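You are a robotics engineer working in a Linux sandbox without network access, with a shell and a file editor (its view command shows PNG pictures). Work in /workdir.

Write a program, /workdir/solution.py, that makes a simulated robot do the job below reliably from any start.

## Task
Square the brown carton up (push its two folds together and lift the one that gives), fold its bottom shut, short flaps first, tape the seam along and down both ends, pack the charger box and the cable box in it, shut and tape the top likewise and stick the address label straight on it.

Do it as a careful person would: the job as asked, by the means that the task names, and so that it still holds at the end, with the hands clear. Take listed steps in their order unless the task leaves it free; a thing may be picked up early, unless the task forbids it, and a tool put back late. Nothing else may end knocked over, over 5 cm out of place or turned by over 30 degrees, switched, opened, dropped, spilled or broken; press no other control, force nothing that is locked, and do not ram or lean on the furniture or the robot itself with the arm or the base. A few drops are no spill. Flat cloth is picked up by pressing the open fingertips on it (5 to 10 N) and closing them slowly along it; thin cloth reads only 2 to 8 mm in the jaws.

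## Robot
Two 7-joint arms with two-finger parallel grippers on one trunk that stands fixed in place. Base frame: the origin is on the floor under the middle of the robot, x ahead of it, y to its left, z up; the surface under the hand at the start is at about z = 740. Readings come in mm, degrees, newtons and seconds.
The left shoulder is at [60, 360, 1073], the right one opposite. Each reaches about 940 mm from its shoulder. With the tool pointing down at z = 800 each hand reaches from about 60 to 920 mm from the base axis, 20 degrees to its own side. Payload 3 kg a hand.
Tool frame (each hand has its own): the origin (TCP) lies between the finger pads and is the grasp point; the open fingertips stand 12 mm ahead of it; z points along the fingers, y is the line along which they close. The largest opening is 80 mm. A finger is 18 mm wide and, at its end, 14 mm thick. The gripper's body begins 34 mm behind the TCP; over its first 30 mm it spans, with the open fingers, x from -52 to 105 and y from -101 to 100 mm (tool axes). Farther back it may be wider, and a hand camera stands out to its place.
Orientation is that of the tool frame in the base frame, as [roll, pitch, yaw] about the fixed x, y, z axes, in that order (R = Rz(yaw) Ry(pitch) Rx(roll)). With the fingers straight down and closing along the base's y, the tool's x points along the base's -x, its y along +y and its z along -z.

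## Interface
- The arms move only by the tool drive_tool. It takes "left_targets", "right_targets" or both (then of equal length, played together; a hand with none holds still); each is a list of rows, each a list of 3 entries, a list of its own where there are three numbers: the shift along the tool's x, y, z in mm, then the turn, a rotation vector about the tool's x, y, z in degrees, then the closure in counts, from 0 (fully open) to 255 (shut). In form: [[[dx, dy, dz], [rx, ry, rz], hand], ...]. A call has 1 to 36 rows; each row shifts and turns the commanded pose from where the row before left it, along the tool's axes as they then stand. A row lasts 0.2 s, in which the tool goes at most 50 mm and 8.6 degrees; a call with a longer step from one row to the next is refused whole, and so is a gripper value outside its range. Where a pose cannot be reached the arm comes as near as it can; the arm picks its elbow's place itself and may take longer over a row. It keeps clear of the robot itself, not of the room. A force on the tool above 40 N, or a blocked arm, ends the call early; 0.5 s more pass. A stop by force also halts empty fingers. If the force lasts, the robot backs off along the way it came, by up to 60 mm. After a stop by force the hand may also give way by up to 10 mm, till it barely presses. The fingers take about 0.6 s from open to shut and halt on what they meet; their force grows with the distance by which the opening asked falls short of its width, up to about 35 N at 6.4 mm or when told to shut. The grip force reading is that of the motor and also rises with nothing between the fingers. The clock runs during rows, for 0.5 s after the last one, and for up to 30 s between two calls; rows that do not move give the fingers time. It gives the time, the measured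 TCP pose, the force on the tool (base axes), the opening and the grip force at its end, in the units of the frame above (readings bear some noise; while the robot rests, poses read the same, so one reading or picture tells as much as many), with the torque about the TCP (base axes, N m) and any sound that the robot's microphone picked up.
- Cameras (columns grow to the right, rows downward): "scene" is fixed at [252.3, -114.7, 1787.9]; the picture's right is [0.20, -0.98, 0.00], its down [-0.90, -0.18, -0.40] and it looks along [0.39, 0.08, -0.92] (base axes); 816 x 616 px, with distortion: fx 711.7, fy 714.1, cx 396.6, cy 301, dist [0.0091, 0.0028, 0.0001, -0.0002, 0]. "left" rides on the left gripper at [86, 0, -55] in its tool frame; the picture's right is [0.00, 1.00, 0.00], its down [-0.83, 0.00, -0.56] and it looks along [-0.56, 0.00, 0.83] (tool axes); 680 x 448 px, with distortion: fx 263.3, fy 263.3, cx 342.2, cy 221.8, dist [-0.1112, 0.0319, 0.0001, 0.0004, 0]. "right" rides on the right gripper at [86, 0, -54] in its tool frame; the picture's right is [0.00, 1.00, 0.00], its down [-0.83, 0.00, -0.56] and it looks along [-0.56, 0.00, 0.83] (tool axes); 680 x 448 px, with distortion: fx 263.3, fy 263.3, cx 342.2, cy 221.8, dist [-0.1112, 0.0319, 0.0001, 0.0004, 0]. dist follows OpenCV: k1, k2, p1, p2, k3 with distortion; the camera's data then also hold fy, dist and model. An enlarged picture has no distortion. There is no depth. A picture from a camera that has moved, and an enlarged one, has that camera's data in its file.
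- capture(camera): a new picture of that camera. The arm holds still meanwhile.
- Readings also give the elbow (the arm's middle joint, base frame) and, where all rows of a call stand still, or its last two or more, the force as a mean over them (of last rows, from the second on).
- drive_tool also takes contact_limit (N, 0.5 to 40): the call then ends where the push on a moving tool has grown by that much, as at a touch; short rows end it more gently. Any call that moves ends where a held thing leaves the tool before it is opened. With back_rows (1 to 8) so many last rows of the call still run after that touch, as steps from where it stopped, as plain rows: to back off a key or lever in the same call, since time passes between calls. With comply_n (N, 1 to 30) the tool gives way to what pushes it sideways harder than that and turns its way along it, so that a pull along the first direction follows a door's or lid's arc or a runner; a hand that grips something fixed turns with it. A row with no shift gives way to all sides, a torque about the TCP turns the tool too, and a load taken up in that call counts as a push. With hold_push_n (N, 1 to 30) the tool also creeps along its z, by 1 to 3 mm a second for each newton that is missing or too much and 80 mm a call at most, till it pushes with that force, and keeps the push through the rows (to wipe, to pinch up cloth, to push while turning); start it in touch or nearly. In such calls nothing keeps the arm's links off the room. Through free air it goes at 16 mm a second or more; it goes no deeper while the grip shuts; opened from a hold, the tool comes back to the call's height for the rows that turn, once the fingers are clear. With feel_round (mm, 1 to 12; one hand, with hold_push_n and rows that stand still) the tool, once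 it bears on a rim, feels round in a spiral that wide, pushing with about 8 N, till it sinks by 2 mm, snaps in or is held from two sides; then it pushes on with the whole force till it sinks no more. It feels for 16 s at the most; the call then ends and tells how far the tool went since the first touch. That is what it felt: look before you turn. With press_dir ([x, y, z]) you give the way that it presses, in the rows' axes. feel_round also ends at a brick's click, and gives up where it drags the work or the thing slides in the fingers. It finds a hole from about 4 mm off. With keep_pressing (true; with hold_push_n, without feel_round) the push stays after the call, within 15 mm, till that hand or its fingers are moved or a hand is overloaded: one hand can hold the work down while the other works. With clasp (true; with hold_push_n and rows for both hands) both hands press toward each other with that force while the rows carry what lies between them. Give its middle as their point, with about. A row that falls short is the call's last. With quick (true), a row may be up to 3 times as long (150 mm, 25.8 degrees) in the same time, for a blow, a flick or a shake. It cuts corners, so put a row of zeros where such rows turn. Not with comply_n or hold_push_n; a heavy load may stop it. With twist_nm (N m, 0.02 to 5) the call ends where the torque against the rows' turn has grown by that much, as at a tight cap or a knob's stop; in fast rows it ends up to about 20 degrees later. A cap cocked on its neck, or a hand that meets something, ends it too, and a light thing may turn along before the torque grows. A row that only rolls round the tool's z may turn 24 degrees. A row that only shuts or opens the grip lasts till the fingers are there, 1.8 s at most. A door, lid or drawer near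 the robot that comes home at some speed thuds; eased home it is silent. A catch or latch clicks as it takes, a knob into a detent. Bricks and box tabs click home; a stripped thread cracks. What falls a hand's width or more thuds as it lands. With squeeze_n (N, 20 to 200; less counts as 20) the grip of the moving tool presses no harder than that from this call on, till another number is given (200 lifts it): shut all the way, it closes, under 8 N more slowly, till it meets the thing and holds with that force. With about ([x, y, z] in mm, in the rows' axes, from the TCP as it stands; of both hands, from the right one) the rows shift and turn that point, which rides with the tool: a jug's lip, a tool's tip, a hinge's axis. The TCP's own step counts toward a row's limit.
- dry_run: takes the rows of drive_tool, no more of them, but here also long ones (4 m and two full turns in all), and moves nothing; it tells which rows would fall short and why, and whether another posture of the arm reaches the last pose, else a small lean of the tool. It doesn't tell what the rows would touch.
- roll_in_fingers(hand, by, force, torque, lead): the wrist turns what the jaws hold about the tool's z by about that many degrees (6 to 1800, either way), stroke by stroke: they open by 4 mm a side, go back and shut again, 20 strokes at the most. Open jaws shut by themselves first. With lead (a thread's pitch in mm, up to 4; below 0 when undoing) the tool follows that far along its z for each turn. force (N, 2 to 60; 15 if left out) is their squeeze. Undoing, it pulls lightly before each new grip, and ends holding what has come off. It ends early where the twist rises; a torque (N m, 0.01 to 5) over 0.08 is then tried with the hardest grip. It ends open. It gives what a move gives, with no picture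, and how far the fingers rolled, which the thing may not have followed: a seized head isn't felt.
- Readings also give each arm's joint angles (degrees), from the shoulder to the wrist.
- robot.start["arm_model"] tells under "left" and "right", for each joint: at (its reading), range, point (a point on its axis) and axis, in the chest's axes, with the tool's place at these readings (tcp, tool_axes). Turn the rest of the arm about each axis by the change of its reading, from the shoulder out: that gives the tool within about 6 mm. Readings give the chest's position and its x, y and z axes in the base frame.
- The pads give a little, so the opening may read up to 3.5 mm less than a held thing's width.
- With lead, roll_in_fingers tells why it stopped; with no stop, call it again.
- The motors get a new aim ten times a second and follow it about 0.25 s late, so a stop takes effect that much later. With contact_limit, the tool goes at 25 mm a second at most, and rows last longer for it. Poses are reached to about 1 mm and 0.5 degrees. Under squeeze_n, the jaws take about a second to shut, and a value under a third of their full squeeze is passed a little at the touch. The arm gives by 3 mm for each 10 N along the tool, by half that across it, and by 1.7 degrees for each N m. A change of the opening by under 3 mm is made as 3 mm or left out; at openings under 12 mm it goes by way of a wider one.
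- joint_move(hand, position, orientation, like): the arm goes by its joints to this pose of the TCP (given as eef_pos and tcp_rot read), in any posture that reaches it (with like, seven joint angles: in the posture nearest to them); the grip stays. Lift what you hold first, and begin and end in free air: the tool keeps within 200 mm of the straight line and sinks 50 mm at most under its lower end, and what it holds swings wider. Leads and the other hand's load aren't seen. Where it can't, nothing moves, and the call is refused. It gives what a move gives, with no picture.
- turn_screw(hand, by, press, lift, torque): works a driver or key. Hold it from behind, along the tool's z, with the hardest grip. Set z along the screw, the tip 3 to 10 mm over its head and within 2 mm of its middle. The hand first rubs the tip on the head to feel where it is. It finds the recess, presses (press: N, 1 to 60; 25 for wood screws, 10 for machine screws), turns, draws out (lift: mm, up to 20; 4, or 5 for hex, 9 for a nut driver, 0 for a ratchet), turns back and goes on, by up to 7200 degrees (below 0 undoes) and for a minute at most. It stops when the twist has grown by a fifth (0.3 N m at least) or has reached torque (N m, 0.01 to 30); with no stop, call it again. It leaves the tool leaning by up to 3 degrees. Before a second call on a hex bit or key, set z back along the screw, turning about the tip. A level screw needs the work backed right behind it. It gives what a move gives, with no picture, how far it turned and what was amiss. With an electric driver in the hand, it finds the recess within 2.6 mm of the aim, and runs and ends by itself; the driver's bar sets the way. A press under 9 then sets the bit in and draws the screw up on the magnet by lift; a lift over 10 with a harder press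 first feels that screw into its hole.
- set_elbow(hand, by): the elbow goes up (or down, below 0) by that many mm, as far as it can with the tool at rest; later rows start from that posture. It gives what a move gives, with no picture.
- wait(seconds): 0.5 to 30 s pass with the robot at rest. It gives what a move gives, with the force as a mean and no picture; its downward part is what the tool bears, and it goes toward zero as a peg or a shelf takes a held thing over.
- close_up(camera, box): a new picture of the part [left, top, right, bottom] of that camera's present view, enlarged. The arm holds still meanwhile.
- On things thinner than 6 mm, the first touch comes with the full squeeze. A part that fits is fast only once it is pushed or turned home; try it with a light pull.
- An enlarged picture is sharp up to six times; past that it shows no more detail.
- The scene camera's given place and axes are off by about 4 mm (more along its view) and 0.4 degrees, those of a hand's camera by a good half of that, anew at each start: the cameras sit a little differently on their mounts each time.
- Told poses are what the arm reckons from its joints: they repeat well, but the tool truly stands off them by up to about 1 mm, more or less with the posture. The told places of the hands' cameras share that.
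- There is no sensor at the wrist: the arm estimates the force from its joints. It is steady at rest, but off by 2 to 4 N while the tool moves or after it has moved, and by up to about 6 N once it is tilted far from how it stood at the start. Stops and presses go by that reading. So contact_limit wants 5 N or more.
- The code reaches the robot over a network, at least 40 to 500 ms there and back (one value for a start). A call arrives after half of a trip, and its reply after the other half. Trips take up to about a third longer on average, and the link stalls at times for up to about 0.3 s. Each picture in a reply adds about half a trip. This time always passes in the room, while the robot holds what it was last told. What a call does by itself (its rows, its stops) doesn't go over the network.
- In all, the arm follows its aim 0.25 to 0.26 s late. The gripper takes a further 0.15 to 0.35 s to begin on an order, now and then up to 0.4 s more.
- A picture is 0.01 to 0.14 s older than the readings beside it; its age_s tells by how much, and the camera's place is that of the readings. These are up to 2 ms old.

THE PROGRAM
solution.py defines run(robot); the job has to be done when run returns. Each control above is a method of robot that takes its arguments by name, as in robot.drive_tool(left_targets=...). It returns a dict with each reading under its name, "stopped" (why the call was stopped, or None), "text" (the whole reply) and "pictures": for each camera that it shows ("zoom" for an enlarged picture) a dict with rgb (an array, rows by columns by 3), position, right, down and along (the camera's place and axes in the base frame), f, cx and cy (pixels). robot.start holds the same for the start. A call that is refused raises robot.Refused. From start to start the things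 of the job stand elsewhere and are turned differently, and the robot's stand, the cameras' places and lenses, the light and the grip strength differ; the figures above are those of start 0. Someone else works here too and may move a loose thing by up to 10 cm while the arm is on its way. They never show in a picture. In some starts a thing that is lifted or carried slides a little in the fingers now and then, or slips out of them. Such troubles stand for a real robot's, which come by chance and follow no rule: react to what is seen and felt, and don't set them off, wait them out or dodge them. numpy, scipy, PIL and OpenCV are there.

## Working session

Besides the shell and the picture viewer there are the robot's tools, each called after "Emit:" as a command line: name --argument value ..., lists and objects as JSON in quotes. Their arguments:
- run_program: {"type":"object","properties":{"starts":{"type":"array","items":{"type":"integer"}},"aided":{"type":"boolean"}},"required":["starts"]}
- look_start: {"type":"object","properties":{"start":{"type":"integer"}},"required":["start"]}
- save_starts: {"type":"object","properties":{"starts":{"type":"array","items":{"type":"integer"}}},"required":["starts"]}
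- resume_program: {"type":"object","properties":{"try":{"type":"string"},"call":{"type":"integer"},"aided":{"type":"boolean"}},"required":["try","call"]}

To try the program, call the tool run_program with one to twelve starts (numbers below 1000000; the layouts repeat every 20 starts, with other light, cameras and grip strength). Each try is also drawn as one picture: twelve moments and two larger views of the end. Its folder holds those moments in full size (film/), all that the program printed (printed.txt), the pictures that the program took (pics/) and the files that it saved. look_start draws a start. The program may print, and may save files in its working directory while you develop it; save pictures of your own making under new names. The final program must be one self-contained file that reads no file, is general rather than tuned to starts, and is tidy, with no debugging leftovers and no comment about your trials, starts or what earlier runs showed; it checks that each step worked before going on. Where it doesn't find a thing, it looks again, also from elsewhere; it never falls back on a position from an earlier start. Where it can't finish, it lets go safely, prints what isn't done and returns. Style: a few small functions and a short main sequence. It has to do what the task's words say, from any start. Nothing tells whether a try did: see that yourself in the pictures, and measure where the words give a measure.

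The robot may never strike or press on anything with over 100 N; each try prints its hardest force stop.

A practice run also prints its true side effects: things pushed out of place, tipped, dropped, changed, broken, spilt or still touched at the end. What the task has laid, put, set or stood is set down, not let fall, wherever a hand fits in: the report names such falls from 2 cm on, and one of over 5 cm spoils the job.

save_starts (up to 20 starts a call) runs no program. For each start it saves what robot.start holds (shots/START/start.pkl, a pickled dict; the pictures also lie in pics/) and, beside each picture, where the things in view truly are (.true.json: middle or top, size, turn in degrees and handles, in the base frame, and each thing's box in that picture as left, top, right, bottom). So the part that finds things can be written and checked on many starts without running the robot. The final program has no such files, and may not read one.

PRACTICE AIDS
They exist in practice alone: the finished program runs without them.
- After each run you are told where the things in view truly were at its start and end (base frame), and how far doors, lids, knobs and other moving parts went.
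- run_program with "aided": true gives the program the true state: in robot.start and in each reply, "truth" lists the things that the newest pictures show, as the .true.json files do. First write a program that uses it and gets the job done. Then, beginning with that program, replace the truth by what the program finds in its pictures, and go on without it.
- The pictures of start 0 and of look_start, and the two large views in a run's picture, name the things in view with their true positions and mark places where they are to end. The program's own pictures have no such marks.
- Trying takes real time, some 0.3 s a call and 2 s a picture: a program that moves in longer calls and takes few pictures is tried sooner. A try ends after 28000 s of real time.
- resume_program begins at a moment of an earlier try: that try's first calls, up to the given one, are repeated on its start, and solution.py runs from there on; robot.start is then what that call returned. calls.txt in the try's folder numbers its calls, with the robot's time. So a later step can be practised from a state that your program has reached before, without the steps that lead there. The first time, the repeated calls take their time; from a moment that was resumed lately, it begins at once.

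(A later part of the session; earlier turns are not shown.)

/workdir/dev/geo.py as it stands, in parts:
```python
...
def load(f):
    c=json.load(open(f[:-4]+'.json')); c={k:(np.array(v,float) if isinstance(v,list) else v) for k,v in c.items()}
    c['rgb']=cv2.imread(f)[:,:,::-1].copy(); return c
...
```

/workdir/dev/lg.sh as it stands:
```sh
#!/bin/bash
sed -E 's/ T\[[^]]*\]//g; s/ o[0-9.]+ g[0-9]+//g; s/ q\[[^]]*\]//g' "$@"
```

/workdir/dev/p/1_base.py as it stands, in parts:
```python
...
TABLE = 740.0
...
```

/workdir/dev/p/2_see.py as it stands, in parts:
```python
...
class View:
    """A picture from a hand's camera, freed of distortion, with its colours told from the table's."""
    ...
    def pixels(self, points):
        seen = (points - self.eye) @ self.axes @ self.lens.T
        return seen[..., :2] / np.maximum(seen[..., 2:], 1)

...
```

```bash
cd /workdir; dev/lg.sh runs/055_start100/log.txt | cut -c1-170 | sed -n '/== 8/,$p' | head -70
```

```text
== 8 shutting and taping the bottom @101
#102 t251 look:1054 L[465,-31,1272] F[1,-2,1]
@103 t251 l open 522,-31,-9,-43,69 iou 0.97
#104 t256 fold_long_flaps:812 L[491,129,1042] F[0,0,0] R[444,-173,1039] F[1,-2,0]
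#105 t258 fold_long_flaps:813 L[490,129,941] F[1,-1,0] R[444,-173,940] F[3,-1,1]
#106 t262 fold_long_flaps:814 L[471,2,929] F[0,-1,2] R[461,-61,928] F[1,-1,6]
#107 t264 fold_long_flaps:815 L[467,-24,927] F[-1,-2,15] R[462,-60,928] F[-1,-2,8]
#108 t266 fold_long_flaps:817 R[446,-164,1056] F[1,-1,0]
#109 t267 bear_down:793 L[467,-24,927] F[-2,-1,18]
  bear left -> 0.95
#110 t271 fold_long_flaps:819 R[431,-378,1118] F[2,-2,1]
#111 t272 look:1054 R[542,-416,1044] F[0,0,1]
@112 t272 r gun 573,-415,29 iou 0.94
#113 t274 pick_gun:838 R[543,-448,915] F[0,0,2]
  match gun -> 0.86
#115 t277 pick_gun:840 R[543,-448,815] F[1,-2,2]
#116 t279 pick_gun:840 R[543,-448,765] F[2,0,1]
  lower right -> 0.0
#117 t282 pick_gun:842 R[543,-448,765] F[0,0,4]
#119 t284 pick_gun:849 R[501,-425,766] F[2,-1,-5]
   truth red tape gun [541.0, -407.0, 770.0] 0.0 {'tilt': 0}
#120 t289 pick_gun:850 R[547,-521,982] F[-1,-1,-7]
   truth red tape gun [587.0, -506.0, 982.0] 16.0 {'tilt': 70}
  sag -> 1.2
#122 t292 lay_tape:890 R[626,-409,1040] F[-1,-2,-2] heard: thud stopped in row 8 (right hand): the held thing left the tool; the commanded pose is now the measured one
HITCH ['shut_and_tape:925', 'lay_tape:890', 'stand_by:887'] stopped in row 8 (right hand): the held thing left the tool; the commanded pose is now the measured one
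#123 t294 withdraw:238 R[626,-409,1039] F[-1,-2,-2]
#124 t296 withdraw:239 R[634,-434,1052] F[-1,-2,-2]
#125 t299 withdraw:245 R[430,-381,1120] F[3,-3,0]
#126 t302 withdraw:238 L[468,-25,930] F[2,-1,2]
#127 t304 withdraw:239 L[471,-5,1049] F[0,0,-1]
   truth brown carton [534.0, 56.0, 861.0] 171.0 {'tilt': 90}
#128 t308 withdraw:245 L[430,329,1119] F[1,0,1]
#129 t310 look:1054 L[465,-32,1270] F[1,0,1]
@130 t310 l open 520,-15,-10,48,104 iou 0.96
#131 t315 fold_long_flaps:812 L[481,83,1071] F[1,0,0] R[451,-95,1073] F[0,-2,0]
#132 t317 fold_long_flaps:813 L[482,83,971] F[1,-1,0] R[451,-96,973] F[2,-2,1]
#133 t321 fold_long_flaps:814 L[471,20,928] F[0,-1,6] R[460,-47,930] F[0,-2,5]
#134 t323 fold_long_flaps:815 L[465,-9,927] F[-4,-2,20] R[460,-47,928] F[-1,-2,5]
#135 t326 fold_long_flaps:817 R[442,-149,1059] F[1,-3,0]
  bear left -> 0.0
#136 t329 fold_long_flaps:819 R[431,-380,1121] F[0,0,0]
#137 t331 look:1054 R[548,-415,1046] F[0,-2,0]
@138 t331 r gun NONE
#139 t333 look:1054 R[484,-415,1236] F[1,-2,2]
@140 t333 r gun NONE
#141 t336 look:1054 R[543,-499,1236] F[1,0,2]
@142 t336 r gun NONE
#143 t340 look:1054 R[532,-351,1236] F[1,-3,2]
@144 t340 r gun NONE
#145 t343 look:1054 R[500,-1,1228] F[2,-1,0]
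@146 t343 r gun NONE
HITCH ['shut_and_tape:922', 'g:1062', 'pick_gun:837'] nothing of the kind "gun" is to be seen
#147 t346 withdraw:238 R[499,0,1228] F[1,-3,1]
#148 t348 withdraw:239 R[497,-1,1263] F[2,-2,-1]
#149 t351 withdraw:245 R[430,-380,1120] F[2,-1,0]
#150 t354 withdraw:238 L[466,-10,930] F[-1,-3,2]
#151 t356 withdraw:239 L[470,13,1049] F[1,-1,-3]
   truth brown carton [539.0, 74.0, 861.0] 166.0 {'tilt': 90}
#152 t360 withdraw:245 L[430,330,1120] F[0,0,0]
#154 t368 look:1054 L[462,-16,1272] F[2,1,0]
@155 t368 l open 520,4,-15,50,111 iou 0.96
#156 t374 fold_long_flaps:812 L[489,105,1072] F[0,-1,0] R[444,-71,1073] F[1,-2,0]
#157 t375 fold_long_flaps:813 L[488,106,973] F[0,0,1] R[443,-71,973] F[2,0,1]
#158 t379 fold_long_flaps:814 L[473,43,929] F[-1,-1,2] R[457,-22,929] F[1,-4,4]
#159 t382 fold_long_flaps:815 L[466,16,928] F[-3,0,13] R[457,-22,928] F[-1,-4,7]
#160 t383 fold_long_flaps:817 R[430,-124,1059] F[1,-2,-1]
#161 t385 bear_down:793 L[466,16,928] F[-4,-1,17]
  bear left -> 1.43
#162 t388 fold_long_flaps:819 R[430,-381,1121] F[2,1,1]
```

View /workdir/runs/055_start100/film.png

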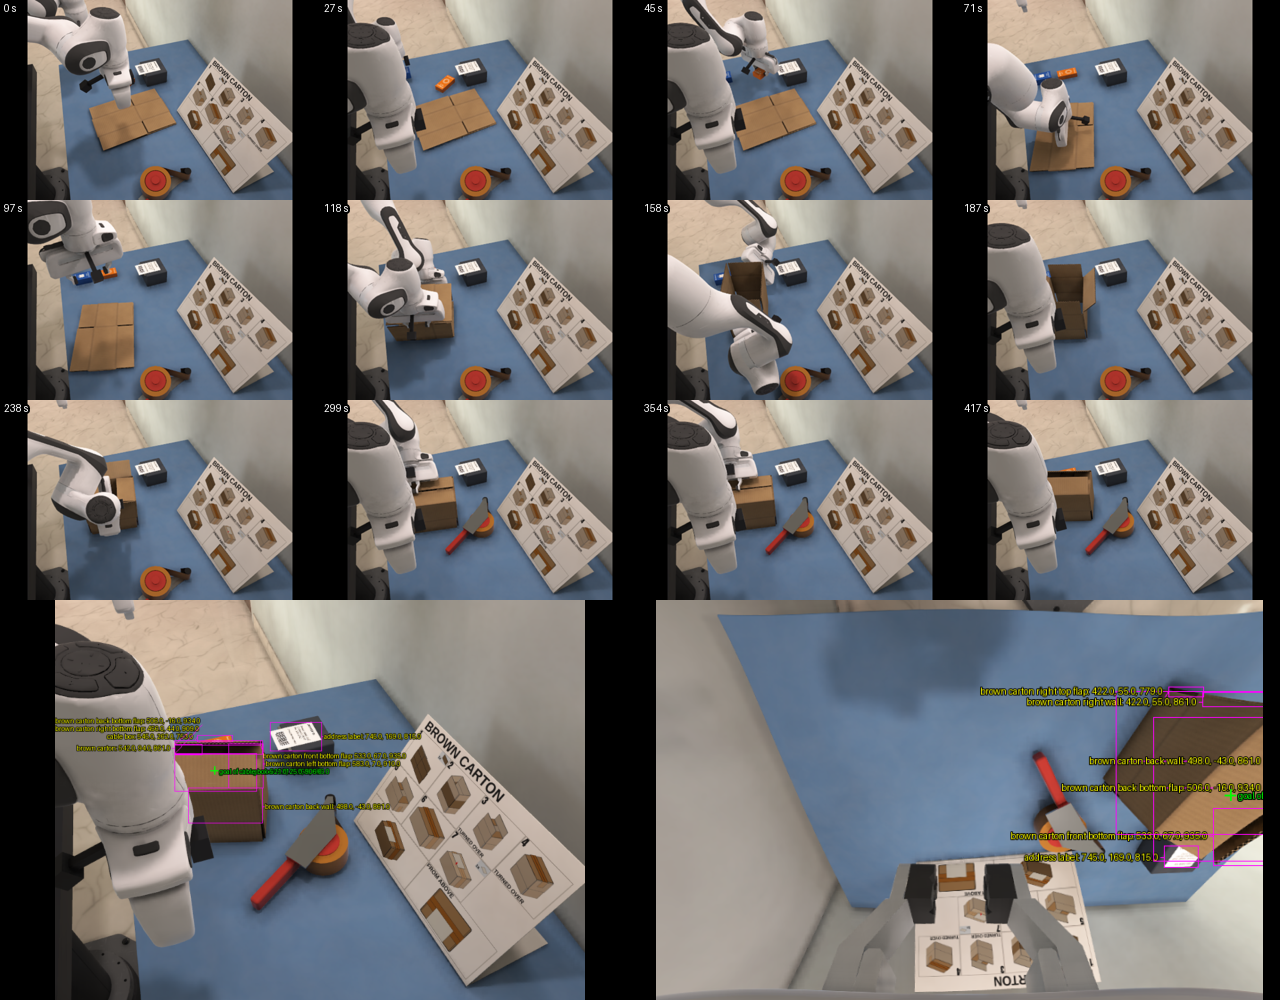

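```bash
cd /workdir; for s in 101 102 105; do echo "--- $s"; dev/lg.sh runs/055_start$s/log.txt | cut -c1-150 | grep -B7 -A1 "^#.*left the tool"; done; echo; grep -E "HITCH|^==|gaps|sag|GAVE" runs/055_start102/log.txt | cut -c1-140
```

```text
--- 101
@159 t294 l charger NONE
#160 t298 look:1054 L[607,203,1220] F[1,0,-1]
   truth charger box [607.0, 201.0, 1191.0] -160.0 {'tilt': 1}
@161 t298 l charger NONE
#162 t301 look:1054 L[529,349,1221] F[0,-1,0]
   truth charger box [530.0, 349.0, 1192.0] -90.0 {'tilt': 1}
@163 t301 l charger NONE
#164 t303 look:1054 L[523,272,1219] F[1,1,0] heard: thud stopped in row 2 (left hand): the held thing left the tool; the commanded pose is now the mea
   truth charger box [524.0, 336.0, 758.0] -88.0 {'tilt': 1}
--- 102
  match gun -> 0.93
#117 t268 pick_gun:840 R[632,-648,816] F[0,-1,1]
#118 t270 pick_gun:840 R[632,-648,766] F[0,0,0]
  lower right -> 0.0
#119 t272 pick_gun:842 R[632,-648,766] F[0,1,1]
#121 t276 pick_gun:849 R[501,-426,769] F[0,-1,-5]
   truth red tape gun [544.0, -409.0, 772.0] 0.0 {'tilt': 0}
#122 t280 pick_gun:850 R[537,-504,859] F[0,0,2] stopped in row 13 (right hand): the held thing left the tool; the commanded pose is now the measured o
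   truth red tape gun [579.0, -367.0, 769.0] -31.0 {'tilt': 0}
--
  match gun -> 0.93
#378 t870 pick_gun:840 R[635,-648,818] F[-1,-1,0]
#379 t873 pick_gun:840 R[634,-648,767] F[-3,0,0]
  lower right -> 0.0
#380 t875 pick_gun:842 R[635,-648,768] F[-2,1,2]
#382 t878 pick_gun:849 R[500,-426,768] F[-1,-2,-2]
   truth red tape gun [543.0, -409.0, 769.0] 0.0 {'tilt': 0}
#383 t882 pick_gun:850 R[540,-507,862] F[0,0,3] stopped in row 13 (right hand): the held thing left the tool; the commanded pose is now the measured o
   truth red tape gun [573.0, -376.0, 769.0] -39.0 {'tilt': 0}
--- 105
@22 t37 l charger 715,146,68 iou 0.96
#23 t40 pick_box:501 L[714,145,869] F[0,1,1]
  match charger -> 0.88
#25 t42 pick_box:503 L[714,146,810] F[0,1,1]
#26 t44 pick_box:503 L[715,145,770] F[0,0,2]
  lower left -> 0.0
#27 t46 pick_box:505 L[714,146,770] F[1,0,1]
#28 t48 pick_box:509 L[714,146,860] F[0,0,0] stopped in row 4 (left hand): the held thing left the tool; the commanded pose is now the measured one
HITCH ['park_box:538', 'pick_box:509', 'move:164'] stopped in row 4 (left hand): the held thing left the tool; the commanded pose is now the measured 
--
#142 t247 set_box_down:515 L[544,261,800] F[0,0,0]
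   truth charger box [547.0, 261.0, 787.0] 90.0 {'tilt': 0}
#143 t250 set_box_down:515 L[545,261,771] F[0,0,1] stopped in row 6 (left hand): the force on the tool changed by as much as was asked; the commanded 
   truth charger box [548.0, 261.0, 758.0] 90.0 {'tilt': 0}
HITCH ['park_box:539', 'set_box_down:515', 'g:1062'] stopped in row 6 (left hand): the force on the tool changed by as much as was asked; the commande
#144 t251 withdraw:239 R[429,-380,1155] F[-1,-1,-1]
#145 t252 withdraw:245 R[430,-379,1120] F[0,1,0]
#146 t254 withdraw:239 L[545,261,910] F[0,0,1] heard: thud stopped in row 8 (left hand): the held thing left the tool; the commanded pose is now the m
#147 t257 set_box_down:514 L[701,150,860] F[0,0,1]

== 0 finding the things @0
== 1 clearing the middle of the table @4
== 2 setting up the cameras @33
== 3 squaring the carton @53
== 4 standing it bottom up @66
== 5 opening the long bottom flaps @76
== 6 folding the short bottom flaps @84
== 7 turning it for the tape @91
== 8 shutting and taping the bottom @104
HITCH ['shut_and_tape:922', 'g:1062', 'pick_gun:850'] stopped in row 13 (right hand): the held thing left the tool; the commanded pose is no
  sag -> 0.13
HITCH ['shut_and_tape:925', 'lay_tape:898', 'g:1062'] there is no shut carton to press on
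  sag -> 0.16
#230 t528 tape_gaps:485 L[456,-40,1030] F[1,1,2] T[0.1,0.4,0.2] o0.0 g34 q[8,6,38,119,-5,56,49]
#232 t534 tape_gaps:485 L[720,-22,1029] F[1,0,0] T[0.1,0.2,-0.2] o0.0 g34 q[6,54,47,55,-37,84,-137]
  gaps -> 0
== 9 turning the carton over @234
== 10 opening the long top flaps @247
== 11 turning it for packing @254
== 12 opening the short top flaps @267
== 13 packing the charger box @274
== 14 packing the cable box @292
== 15 folding the short top flaps @310
== 16 turning it for the tape again @317
== 17 shutting and taping the top @330
  sag -> 0.23
HITCH ['shut_and_tape:925', 'lay_tape:894'] the tape does not stick
HITCH ['shut_and_tape:922', 'g:1062', 'pick_gun:850'] stopped in row 13 (right hand): the held thing left the tool; the commanded pose is no
  sag -> -0.05
#438 t1022 tape_gaps:485 L[416,-9,962] F[1,1,1] T[-0.0,0.2,0.1] o0.0 g34 q[-91,-4,137,133,3,44,44]
#440 t1028 tape_gaps:485 L[680,-15,962] F[0,0,1] T[-0.0,0.2,-0.1] o0.0 g34 q[-121,-44,141,78,28,67,-163]
  gaps -> 0
== 18 sticking the label on @443
HITCH ['stick_label:985'] the label does not lie straight on the carton
HITCH ['stick_label:961', 'pick_label:940', 'locate:435'] nothing of the kind "label" is to be seen
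HITCH ['stick_label:961', 'pick_label:940', 'locate:435'] nothing of the kind "label" is to be seen
GAVE UP sticking the label on
```

View /workdir/runs/055_start102/film.png

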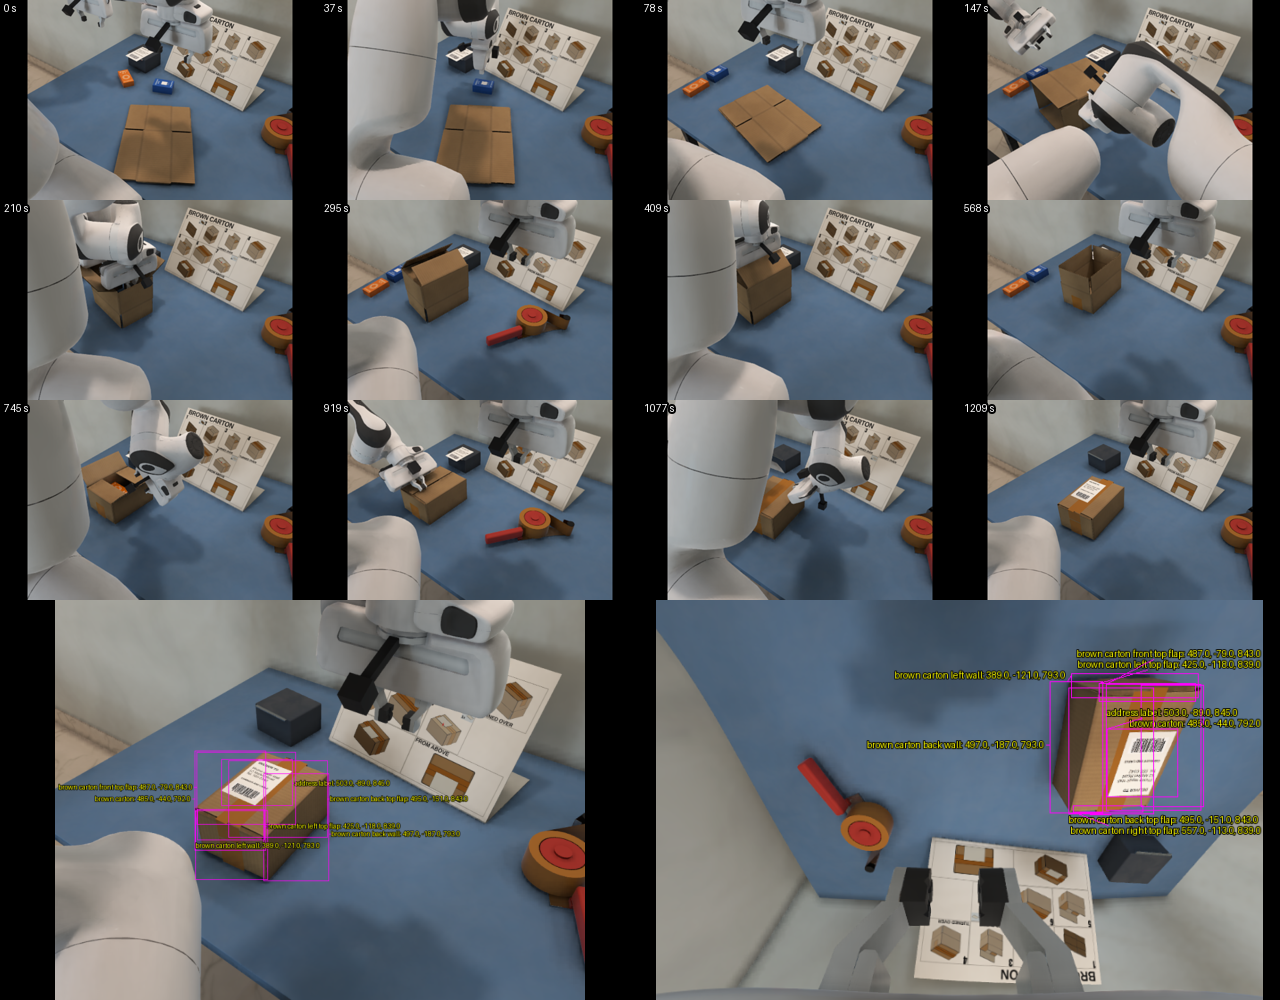

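```bash
cd /workdir; grep -n "" runs/055_start102/log.txt | sed -E 's/ q\[[^]]*\]//g' | awk '/no shut carton/{f=NR} {a[NR]=$0} END{for(i=f-17;i<f;i++)print a[i]}' | cut -c1-150; echo;  sed -E 's/ q\[[^]]*\]//g' runs/055_start102/log.txt | grep -B8 "does not stick" | cut -c1-150; echo; dev/lg.sh runs/055_start102/log.txt | grep -B4 "does not lie" | cut -c1-150;  echo 104; dev/lg.sh runs/055_start104/log.txt | sed -n '/== 2/,/== 3/p' | grep -E "^@|drag:59[0-9] .*,76" | cut -c1-100; echo 106;  dev/lg.sh runs/055_start106/log.txt | sed -n '/== 3/,$p' | cut -c1-150 | head -12
```

```text
185:#151 t344 lay_tape:891 R[768,-71,1004] F[2,0,0] T[-0.0,-0.4,0.0] o21.9 g44
186:   truth red tape gun [761.0, -71.0, 958.0] 167.0 {'tilt': 90}
187:#152 t347 lay_tape:892 R[752,-68,1043] F[2,0,-2] T[0.1,-0.5,-0.0] o21.9 g44 heard: rip
188:   truth brown carton [518.0, 71.0, 861.0] 170.0 {'tilt': 90}
189:   truth red tape gun [736.0, -66.0, 999.0] 167.0 {'tilt': 90}
190:#153 t352 lay_tape:895 R[652,-45,1126] F[1,0,-1] T[0.1,-0.3,-0.0] o21.9 g44
191:   truth red tape gun [667.0, -50.0, 1081.0] 164.0 {'tilt': 90}
192:#154 t354 lay_tape:897 R[652,-44,1113] F[2,0,0] T[0.0,-0.2,0.0] o21.9 g44
193:#155 t355 bear_down:793 R[652,-44,1110] F[2,0,1] T[0.0,-0.2,-0.1] o21.9 g44
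194:   truth red tape gun [667.0, -49.0, 1066.0] 164.0 {'tilt': 90}
195:#156 t356 bear_down:793 R[652,-44,1107] F[3,0,1] T[-0.1,-0.3,0.0] o21.9 g44
196:#157 t357 bear_down:793 R[652,-44,1103] F[2,-1,0] T[0.1,-0.2,0.1] o21.9 g44
197:#158 t358 bear_down:793 R[652,-44,1101] F[2,0,1] T[-0.1,-0.1,0.0] o21.9 g44
198:#159 t360 bear_down:793 R[652,-44,1097] F[2,-1,1] T[-0.1,-0.2,0.1] o21.9 g44
199:   truth red tape gun [667.0, -49.0, 1053.0] 164.0 {'tilt': 90}
200:#160 t361 bear_down:793 R[652,-44,1095] F[2,0,1] T[-0.1,-0.2,0.0] o21.9 g44
201:#161 t362 bear_down:793 R[652,-44,1091] F[3,1,1] T[-0.2,-0.2,0.1] o21.9 g44

   truth red tape gun [745.0, -233.0, 1014.0] 173.0 {'tilt': 90}
#351 t799 lay_tape:891 R[770,-63,935] F[1,0,0] T[-0.1,-0.4,-0.1] o21.9 g44
   truth red tape gun [763.0, -63.0, 889.0] 173.0 {'tilt': 90}
#352 t802 lay_tape:892 R[755,-61,974] F[1,-1,-2] T[0.1,-0.5,-0.2] o21.9 g44
   truth brown carton [513.0, 59.0, 792.0] -9.0 {'tilt': 90}
   truth charger box [503.0, -3.0, 761.0] 173.0 {'tilt': 0}
   truth cable box [504.0, 0.0, 792.0] -8.0 {'tilt': 0}
   truth red tape gun [738.0, -61.0, 930.0] 173.0 {'tilt': 90}
HITCH ['shut_and_tape:925', 'lay_tape:894'] the tape does not stick

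#471 t1106 stick_label:981 R[430,-381,1120] F[1,1,0]
#472 t1107 look:1054 L[497,-115,1020] F[1,0,1]
@473 t1107 l label 636,255,90 iou 0.99
#474 t1111 stick_label:983 L[430,331,1121] F[0,-1,1]
HITCH ['stick_label:985'] the label does not lie straight on the carton
104
@35 t61 r flat 575,-280,-33 iou 0.96
@41 t76 r flat 464,-118,-62 iou 0.96
@43 t79 r flat 466,-117,-62 iou 0.96
@49 t90 r flat 470,-110,-89 iou 0.96
@55 t100 r flat 470,-109,-97 iou 0.96
@66 t119 r flat 471,-110,-102 iou 0.96
@69 t125 l flat 472,-103,-102 iou 0.98
@71 t129 l flat 468,-107,-102 iou 0.98
@74 t135 r flat 476,-106,-102 iou 0.96
@76 t139 r flat 471,-110,-102 iou 0.96
106
== 3 squaring the carton @51
#52 t91 look:1054 R[399,-110,1137] F[2,1,1]
@53 t91 r flat 467,-108,-106 iou 0.98
#54 t94 square_up:628 L[520,76,872] F[-1,2,2] R[415,-291,881] F[0,2,2]
   truth red tape gun [634.0, -572.0, 769.0] 10.0 {'tilt': 0}
#55 t96 square_up:629 L[520,77,753] F[-2,0,4] R[414,-291,762] F[0,0,0] stopped in row 6 (left hand): the force on the tool passed its limit at 40 N (t
HITCH ['square_up:629', 'both:211', 'move:164'] stopped in row 6 (left hand): the force on the tool passed its limit at 40 N (the readings are from af
#56 t100 withdraw:239 R[416,-291,1050] F[-1,1,0]
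#57 t102 withdraw:245 R[431,-379,1121] F[1,1,0]
#58 t106 withdraw:239 L[520,77,1050] F[-1,0,2]
#59 t110 withdraw:245 L[431,329,1121] F[-1,-1,-1]
#60 t112 look:1054 R[402,-107,1137] F[1,1,0]
```

```bash
cd /workdir; cat dev/looks.py; grep -E "flat" runs/055_start105/log.txt | head -5; grep -E "^@.* label" runs/055_start10[24]/log.txt | head
```

```text
from vtest import *
ims=[]
for f in sys.argv[1:]:
    r,n=f.split(':'); d=pickle.load(open(glob.glob(f'/workdir/runs/{r}_*/look_{int(n):03d}.pkl')[0],'rb')); v=View(d['pic'],d['offset']); p=v.find(d['kind'],Place(0,0,d.get('yaw',7),*d['shape']),d['middle'])
    im=overlay(d['pic'],v,[(p,d['kind'],d['middle'])] if p else [])[:,130:550].copy(); cv2.putText(im,f,(3,14),0,.5,(0,255,255)); ims.append(im)
    print(f,d['kind'],p and np.round([p.x,p.y,wrap(p.yaw),*p.shape]),round(v.misfit,3))
k=min(4,len(ims)); ims+=[0*ims[0]]*(-len(ims)%k)
cv2.imwrite('/workdir/pics/m.png',np.vstack([np.hstack(ims[i:i+k]) for i in range(0,len(ims),k)]))
@189 t320 r flat NONE
@191 t322 r flat NONE
@193 t325 r flat NONE
@195 t329 r flat NONE
@197 t332 r flat NONE
runs/055_start102/log.txt:@455 t1061 l label 773,77,-7 iou 0.95
runs/055_start102/log.txt:@473 t1107 l label 636,255,90 iou 0.99
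runs/055_start102/log.txt:@485 t1127 l label NONE
runs/055_start102/log.txt:@487 t1130 l label 507,-103,-178 iou 0.92
runs/055_start102/log.txt:@489 t1134 l label 666,276,5 iou 0.95
runs/055_start102/log.txt:@491 t1139 l label 819,-40,-14 iou 0.85
runs/055_start102/log.txt:@493 t1143 l label NONE
runs/055_start102/log.txt:@495 t1147 l label 487,-122,3 iou 0.85
runs/055_start102/log.txt:@506 t1172 l label NONE
runs/055_start102/log.txt:@508 t1175 l label NONE
```

```bash
cd /workdir/dev; sed -i 's/,round(v.misfit,3))/)/; s/{r}_\*/{r}*/' looks.py; cat vtest.py | head -30; python looks.py 055_start102:473 055_start102:489 055_start105:189 055_start105:191 055_start100:140 055_start100:144 055_start102:130 055_start102:138; dev=..; cd ..; dev/lg.sh runs/055_start102/log.txt | sed -n '/^#122/,/^#151/p' | grep -E "^@|truth brown"; dev/lg.sh runs/055_start102/log.txt | sed -n '/== 17/,/^#352/p' | grep -E "^@|truth brown|fold_long|bear"|cut -c1-120
```

```text
import sys,glob,json,time,pickle; sys.path.insert(0,'/workdir/dev')
import numpy as np,cv2,itertools
from geo import load
P='/workdir/dev/p/'
G={'itertools':itertools}; exec(compile(''.join(open(P+f).read() for f in ('1_base.py','2_see.py','3_steps.py')),'sol','exec'),G); globals().update({k:v for k,v in G.items() if k[0]!='_'})
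def truth(n):
    T={}
    for f in glob.glob(f'/workdir/shots/{n}/pics/*.true.json'):
        for v in json.load(open(f)).values():
            if isinstance(v,list): T.update({t['name']:t for t in v if isinstance(t,dict)})
    o={}
    for k,nm,d in (('charger','charger box',90),('cable','cable box',90),('label','address label',90),('gun','red tape gun',0)):
        if nm in T: o[k]=Place(*T[nm]['centre'][:2],T[nm]['yaw']+d)
    if 'brown carton' in T: t=T['brown carton']; p=np.array(t['centre'])+70*heading(t['yaw']); o['flat']=Place(p[0],p[1],t['yaw'])
    return o
def overlay(pic,v,items):
    im=cv2.undistort(pic['rgb'],v.lens,pic['dist'])[:FINGER_ROW,:,::-1].copy()
    for p,kind,mid in items:
        d=v.draw(p,outline(kind,p.shape,mid)); cv2.drawContours(im,cv2.findContours((d>128).astype('u1'),cv2.RETR_LIST,cv2.CHAIN_APPROX_NONE)[0],-1,(0,255,0),1)
    return im
if __name__=='__main__':
    for n in range(20):
        T=truth(n); s=f'{n:2d}'
        for cam in ('left','right'):
            v=View(load(glob.glob(f'/workdir/shots/{n}/pics/*_{cam}.png')[0])); s+=' |'
            for k,t in T.items():
                pts=v.pixels(t.at()+np.vstack(outline(k,(),0))@np.array([t.u,t.v,Z]))
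                if (pts<0).any() or pts[:,0].max()>680 or pts[:,1].max()>295: continue
                p=v.find(k)
                s+=f' {k[:3]} '+('NONE' if p is None else f'{p.x-t.x:.1f},{p.y-t.y:.1f},{wrap(p.yaw-t.yaw,360 if k=="gun" else 180):.1f}')+f'({100*v.misfit:.0f})'
055_start102:473 label [636. 255.  90.]
055_start102:489 label [666. 276.   5.]
055_start105:189 flat None
055_start105:191 flat None
055_start100:140 gun None
055_start100:144 gun None
055_start102:130 open [523. -14. -13.  47. 106.]
055_start102:138 gun [ 580. -364.  -29.]
   truth brown carton [541.0, 56.0, 861.0] 167.0 {'tilt': 90}
@130 t297 l open 523,-14,-13,47,106 iou 0.97
@138 t317 r gun 580,-364,-29 iou 0.89
@140 t320 r gun 580,-367,-31 iou 0.94
@332 t755 l open 521,-30,-7,-42,72 iou 0.98
#333 t759 fold_long_flaps:812 L[487,129,975] F[2,0,1] R[448,-175,974] F[0,-2,0]
#334 t760 fold_long_flaps:813 L[486,130,874] F[0,0,1] R[448,-175,875] F[0,1,2]
#335 t764 fold_long_flaps:814 L[471,3,862] F[0,-1,6] R[463,-63,862] F[0,-2,10]
   truth brown carton [532.0, 54.0, 792.0] -7.0 {'tilt': 90}
#336 t766 fold_long_flaps:815 L[467,-25,858] F[1,-3,17] R[462,-63,859] F[2,0,9]
#337 t768 fold_long_flaps:817 R[448,-166,991] F[2,1,1]
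  bear left -> 0.0
#338 t771 fold_long_flaps:819 R[429,-380,1120] F[-2,1,0]
@340 t774 r gun 672,-614,23 iou 0.95
```

View /workdir/pics/m.png

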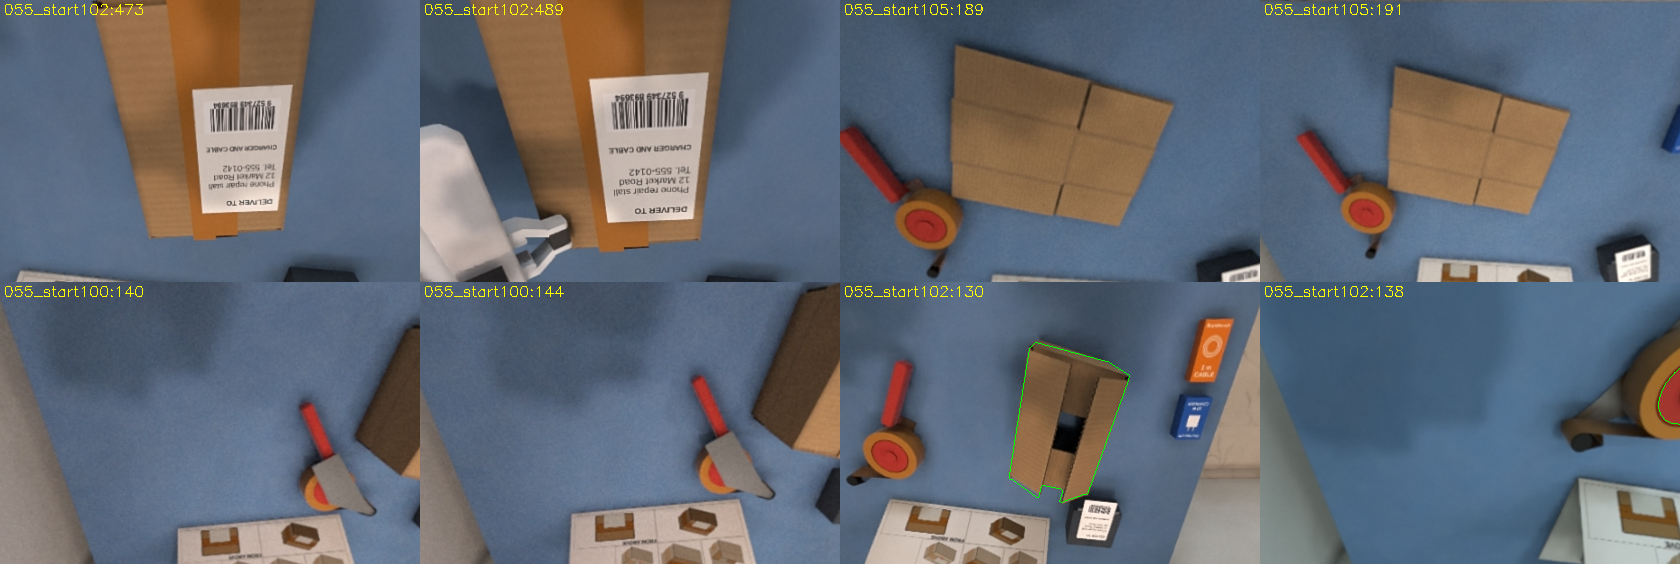

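```bash
cd /workdir; ls runs/055_start102/pics | wc -l; ls runs/055_start102/pics | head -12 | tr '\n' ' '; echo; sed -E 's/ q\[[^]]*\]//g' runs/055_start102/log.txt | grep -E "lay_tape|bear_down.* L" | grep -v HITCH | sed -n '13,60p' | cut -c1-130;  sed -E 's/ q\[[^]]*\]//g' runs/055_start102/log.txt | grep -A9 "does not stick" | cut -c1-130; echo 104; sed -E 's/ q\[[^]]*\]//g' runs/055_start104/log.txt | grep -E "lay_tape|truth brown" | tail -22 | cut -c1-130
```

```text
198
000_left.json 000_left.png 000_right.json 000_right.png 000_scene.json 000_scene.png 002_left.json 002_left.png 003_right.json 003_right.png 007_left.json 007_left.png 
#211 t479 bear_down:793 L[522,28,927] F[-1,-1,20] T[0.2,0.2,0.3] o0.0 g34
#212 t483 lay_tape:903 R[472,-24,1111] F[4,-1,10] T[0.0,-0.1,-0.0] o21.9 g45 heard: rip, rip, rip
#213 t488 lay_tape:904 R[294,5,1055] F[3,0,2] T[0.0,-0.5,0.2] o21.9 g44
#214 t491 lay_tape:905 R[267,10,1018] F[2,1,2] T[-0.2,-0.1,0.1] o21.9 g44
#215 t494 lay_tape:906 R[275,10,986] F[-9,1,15] T[-0.3,-1.7,-0.1] o24.2 g44 heard: rip
#216 t497 lay_tape:907 R[332,0,1032] F[-7,0,26] T[-0.4,-2.8,-0.2] o30.8 g44
#217 t500 lay_tape:908 R[336,-2,1159] F[1,1,-1] T[0.0,-0.1,-0.1] o21.9 g44 heard: snap
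#218 t502 lay_tape:909 R[567,-170,1160] F[1,-1,-1] T[-0.0,-0.3,-0.1] o21.9 g44
#350 t796 lay_tape:890 R[752,-233,1060] F[2,0,-2] T[0.2,-0.4,-0.2] o21.9 g44
#351 t799 lay_tape:891 R[770,-63,935] F[1,0,0] T[-0.1,-0.4,-0.1] o21.9 g44
#352 t802 lay_tape:892 R[755,-61,974] F[1,-1,-2] T[0.1,-0.5,-0.2] o21.9 g44
#371 t855 bear_down:793 L[452,7,857] F[-2,0,16] T[0.1,0.3,0.3] o0.0 g34
#411 t945 lay_tape:890 R[739,-209,1059] F[-1,0,-1] T[0.1,-0.5,-0.3] o21.9 g44
#412 t948 lay_tape:891 R[756,-40,935] F[0,0,0] T[0.0,-0.5,-0.2] o21.9 g44
#413 t952 lay_tape:892 R[744,-40,976] F[9,-1,-1] T[-0.0,-1.8,-0.1] o24.6 g44 heard: rip, snap, rip, rip
#414 t957 lay_tape:895 R[638,-26,1057] F[1,0,-1] T[0.2,-0.4,-0.2] o21.9 g44
#415 t958 lay_tape:897 R[638,-26,1046] F[0,2,3] T[-0.2,-0.3,-0.2] o21.9 g44
#419 t964 lay_tape:899 R[596,-21,1042] F[4,0,7] T[0.3,-0.2,0.0] o21.9 g44 heard: rip
#420 t967 lay_tape:900 L[504,47,859] F[0,-1,18] T[0.3,0.2,0.2] o0.0 g34
#421 t971 lay_tape:903 R[454,-4,1042] F[4,-1,9] T[0.2,-0.2,0.0] o21.9 g44 heard: rip, rip, rip
#422 t976 lay_tape:904 R[276,16,987] F[2,-1,1] T[-0.0,-0.2,0.1] o21.9 g44
#423 t979 lay_tape:905 R[250,19,949] F[0,1,1] T[-0.1,-0.1,-0.1] o21.9 g44
#424 t982 lay_tape:906 R[256,19,917] F[-9,0,14] T[-0.2,-1.8,-0.0] o23.7 g44 heard: rip
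#425 t985 lay_tape:907 R[317,11,956] F[0,0,0] T[0.1,-0.1,-0.2] o21.9 g44
#426 t988 lay_tape:908 R[318,10,1091] F[0,-1,-2] T[0.2,-0.3,-0.2] o21.9 g44 heard: snap
#427 t990 lay_tape:909 R[557,-147,1092] F[1,0,-1] T[0.0,-0.2,-0.2] o21.9 g44
HITCH ['shut_and_tape:925', 'lay_tape:894'] the tape does not stick
#353 t804 withdraw:239 R[752,-85,1048] F[0,0,-2] T[0.1,-0.5,-0.2] o21.9 g44
   truth red tape gun [735.0, -85.0, 1004.0] 173.0 {'tilt': 90}
#354 t809 put_gun_down:856 R[547,-524,982] F[1,-1,-2] T[-0.0,-0.3,-0.3] o21.9 g44
   truth red tape gun [590.0, -507.0, 979.0] 16.0 {'tilt': 70}
#355 t813 put_gun_down:857 R[501,-426,768] F[0,-1,-4] T[0.1,0.2,-0.1] o21.9 g44
   truth red tape gun [544.0, -409.0, 770.0] 0.0 {'tilt': 0}
#356 t816 put_gun_down:859 R[633,-649,767] F[0,1,-2] T[-0.2,0.0,-0.1] o21.9 g44
   truth red tape gun [668.0, -616.0, 769.0] 22.0 {'tilt': 0}
#357 t819 put_gun_down:860 R[633,-649,766] F[0,-1,0] T[0.1,-0.1,-0.1] o70.4 g0
104
#160 t358 lay_tape:908 R[344,-4,1159] F[2,1,-2] T[-0.4,0.0,0.0] o21.9 g44 heard: snap
#161 t360 lay_tape:909 R[572,-175,1158] F[2,1,-4] T[-0.2,-0.0,0.2] o21.9 g44
   truth brown carton [569.0, 33.0, 805.0] -3.0 {'tilt': 91}
   truth brown carton [568.0, 33.0, 792.0] -4.0 {'tilt': 90}
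   truth brown carton [436.0, -32.0, 792.0] 80.0 {'tilt': 90}
   truth brown carton [535.0, 39.0, 792.0] -8.0 {'tilt': 89}
#291 t642 lay_tape:890 R[754,-239,1060] F[3,0,-2] T[-0.6,-0.2,0.1] o21.9 g44
#292 t646 lay_tape:891 R[776,-70,936] F[2,0,-4] T[-0.3,-0.2,-0.0] o21.9 g44
#293 t649 lay_tape:892 R[762,-70,976] F[10,-1,-4] T[-0.5,-1.5,0.0] o24.5 g44 heard: rip, snap, rip, rip
#294 t654 lay_tape:895 R[658,-54,1057] F[3,0,-4] T[-0.1,-0.1,0.0] o21.9 g44
#295 t656 lay_tape:897 R[658,-54,1046] F[1,0,1] T[-0.4,0.1,0.0] o21.9 g44
#298 t660 lay_tape:899 R[616,-47,1043] F[3,1,6] T[-0.2,0.2,-0.0] o21.9 g44 heard: rip
#299 t663 lay_tape:900 L[524,26,861] F[-5,2,23] T[-0.2,-0.4,0.6] o0.0 g30
#300 t667 lay_tape:903 R[474,-28,1043] F[3,0,5] T[-0.1,0.1,-0.0] o21.9 g44 heard: rip, rip, rip
#301 t673 lay_tape:904 R[297,-4,988] F[2,1,-1] T[-0.4,0.2,-0.0] o21.9 g44
#302 t675 lay_tape:905 R[270,1,950] F[3,-1,-1] T[-0.5,0.1,-0.0] o21.9 g44 heard: rip
#303 t679 lay_tape:906 R[278,-1,912] F[-5,2,-2] T[-0.4,1.0,-0.0] o23.8 g44 heard: rip, rip
   truth brown carton [547.0, 35.0, 792.0] -5.0 {'tilt': 90}
#304 t682 lay_tape:907 R[337,-9,955] F[3,0,-3] T[-0.3,0.2,0.2] o21.9 g44 heard: snap, rip, snap
#305 t684 lay_tape:908 R[339,-9,1092] F[2,2,-2] T[-0.3,0.0,0.0] o21.9 g44
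#306 t687 lay_tape:909 R[574,-173,1092] F[1,1,-3] T[-0.4,0.0,-0.0] o21.9 g45
   truth brown carton [495.0, -59.0, 792.0] -4.0 {'tilt': 90}
```

```bash
cd /workdir; dev/lg.sh runs/054_start4/log.txt | grep square_up | cut -c1-120; for s in 100 102 104 106; do echo $s; dev/lg.sh runs/055_start$s/log.txt | sed -n '/== 3/,/== 4/p' | grep -E "square_up:63[0-3]|^@" | cut -c1-130; done; echo; dev/lg.sh runs/055_start104/log.txt | sed -n '/== 2/,/== 3/p' | grep -E "drag|truth brown" | cut -c1-100 | head -20
```

```text
#56 t130 square_up:551 L[508,80,874] F[0,-2,0] R[430,-292,881] F[1,-1,-2]
#57 t132 square_up:552 L[508,80,753] F[0,-1,1] R[429,-292,760] F[1,1,-2]
#58 t135 square_up:553 L[506,69,753] F[5,26,5] R[432,-280,760] F[-7,-28,6]
#59 t137 square_up:555 L[507,70,753] F[5,27,3] R[432,-279,769] F[-5,-29,1]
#60 t138 square_up:555 L[507,70,752] F[4,24,4] R[433,-277,782] F[-4,-26,3]
#61 t140 square_up:555 L[506,71,752] F[4,19,3] R[434,-272,799] F[-3,-21,2]
#62 t141 square_up:555 L[507,73,754] F[4,14,2] R[436,-262,823] F[-2,-16,6]
#63 t143 square_up:555 L[508,75,755] F[4,14,-1] R[440,-247,845] F[-2,-14,9]
#64 t144 square_up:555 L[508,75,755] F[2,15,0] R[445,-226,866] F[-7,-15,16]
#65 t146 square_up:555 L[507,75,755] F[4,12,0] R[452,-197,884] F[-6,-12,23]
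#66 t147 square_up:555 L[507,76,756] F[3,3,-1] R[458,-166,893] F[-3,-5,22]
#67 t149 square_up:555 L[510,94,783] F[1,-1,1] R[464,-139,896] F[-1,-1,22]
#68 t150 square_up:555 L[519,137,822] F[1,0,0] R[469,-112,893] F[2,2,17]
#69 t152 square_up:555 L[541,238,855] F[-1,-1,0] R[474,-89,886] F[5,4,14]
#70 t154 square_up:555 L[541,238,855] F[-1,-1,0] R[476,-72,873] F[1,2,4]
#71 t155 square_up:555 L[541,238,855] F[-1,-1,0] R[479,-56,860] F[1,0,1]
#72 t156 square_up:555 L[541,238,855] F[-1,0,0] R[481,-52,857] F[-1,-3,7]
#74 t169 square_up:557 R[455,-172,895] F[1,1,-1]
#75 t172 square_up:558 L[540,235,1013] F[1,1,1] R[441,-241,1005] F[0,0,0]
#76 t176 square_up:559 L[429,329,1119] F[0,1,0]
100
@53 t103 r flat 469,-104,-105 iou 0.98
#56 t112 square_up:630 L[514,70,753] F[6,27,2] R[423,-275,759] F[-7,-27,6]
#57 t118 square_up:632 L[515,76,755] F[2,3,-2] R[454,-164,893] F[-4,-8,16]
#58 t122 square_up:633 L[557,238,856] F[0,0,-1] R[483,-50,857] F[0,-2,7]
@64 t142 r tube 488,-38,-105,91 iou 0.97
102
@55 t102 r flat 468,-106,-104 iou 0.98
#58 t111 square_up:630 L[512,68,753] F[6,26,4] R[423,-278,758] F[-6,-30,6]
#59 t117 square_up:632 L[513,74,755] F[3,2,0] R[453,-166,893] F[-2,-6,17]
#60 t120 square_up:633 L[553,236,856] F[0,0,2] R[480,-53,857] F[-1,-4,9]
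@66 t140 r tube 486,-38,-105,88 iou 0.96
104
@78 t140 r flat 472,-106,-102 iou 0.96
#81 t148 square_up:630 L[509,70,753] F[3,27,3] R[435,-279,760] F[-6,-27,5]
#82 t154 square_up:632 L[510,75,756] F[-1,2,3] R[460,-168,893] F[-3,-6,12]
#83 t158 square_up:633 L[544,240,856] F[-1,2,0] R[483,-52,857] F[-1,-1,4]
@89 t179 r tube 490,-37,-103,89 iou 0.94
106
@53 t91 r flat 467,-108,-106 iou 0.98
@61 t112 r flat 467,-107,-106 iou 0.98
#64 t120 square_up:630 L[517,66,754] F[6,27,5] R[420,-279,760] F[-7,-30,5]
#65 t124 square_up:632 L[518,72,755] F[-2,4,6] R[432,-240,853] F[0,-4,4] stopped in row 18 (left hand): the force on the tool pass
HITCH ['square_up:632', 'both:211', 'move:164'] stopped in row 18 (left hand): the force on the tool passed its limit at 40 N (the
@71 t139 r flat 465,-115,-106 iou 0.95
#74 t149 square_up:630 L[518,57,753] F[4,29,4] R[416,-285,762] F[-8,-31,5]
#75 t154 square_up:632 L[517,61,755] F[0,-1,2] R[448,-175,889] F[-2,-4,2]
#76 t158 square_up:633 L[564,222,855] F[-2,-1,2] R[481,-61,857] F[0,0,0]
@83 t183 r tube 484,-17,-9,105 iou 0.89

#36 t64 drag:587 R[575,-280,858] F[-1,0,0]
#37 t66 drag:588 R[576,-280,764] F[-7,-3,16]
#38 t73 drag:589 R[470,-108,764] F[3,-2,16]
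   truth brown carton [436.0, -49.0, 742.0] -62.0 {'tilt': 0}
#39 t74 drag:590 R[468,-110,857] F[-1,-2,-1]
#44 t82 drag:587 R[466,-117,857] F[-1,-3,0]
#45 t84 drag:588 R[466,-117,764] F[-5,-4,18]
#46 t87 drag:589 R[472,-109,764] F[3,-1,16]
   truth brown carton [473.0, -34.0, 742.0] -89.0 {'tilt': 0}
#47 t88 drag:590 R[468,-110,856] F[-1,-4,0]
#50 t93 drag:587 R[470,-110,857] F[-1,-2,2]
#51 t95 drag:588 R[470,-110,764] F[-5,-5,19]
#52 t97 drag:589 R[470,-109,764] F[1,-3,16]
#53 t98 drag:590 R[469,-110,857] F[0,-3,0]
#56 t103 drag:587 R[471,-109,857] F[0,-1,0]
#57 t105 drag:588 R[471,-109,764] F[-5,-4,20]
#58 t106 drag:589 R[471,-109,764] F[2,-2,18]
   truth brown carton [489.0, -37.0, 742.0] -102.0 {'tilt': 0}
#59 t108 drag:590 R[468,-110,856] F[-1,-2,1]
```

```bash
cd /workdir/dev; cat > t6.py <<'E'
from vtest import *
ims=[]
for n in (138,140,144):
    d=pickle.load(open(f'/workdir/runs/055_start100/look_{n}.pkl','rb')); v=View(d['pic'],d['offset'])
    print(n,[ (t['name'],t.get('centre'),t.get('yaw'),t.get('tilt')) for t in d['truth'] if 'gun' in t['name']])
    rgb=cv2.undistort(d['pic']['rgb'],v.lens,d['pic']['dist'])[...,::-1]
    xs,ys=np.meshgrid(np.arange(450,850,.8),np.arange(-50,-400,-.8))
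    P=np.stack([xs,ys,0*xs+TABLE+52],-1); ims.append(cv2.remap(rgb,v.pixels(P).astype('f4'),None,cv2.INTER_CUBIC))
cv2.imwrite('/workdir/pics/m.png',np.hstack(ims))
E
python t6.py
```

```text
138 []
140 []
144 []
```

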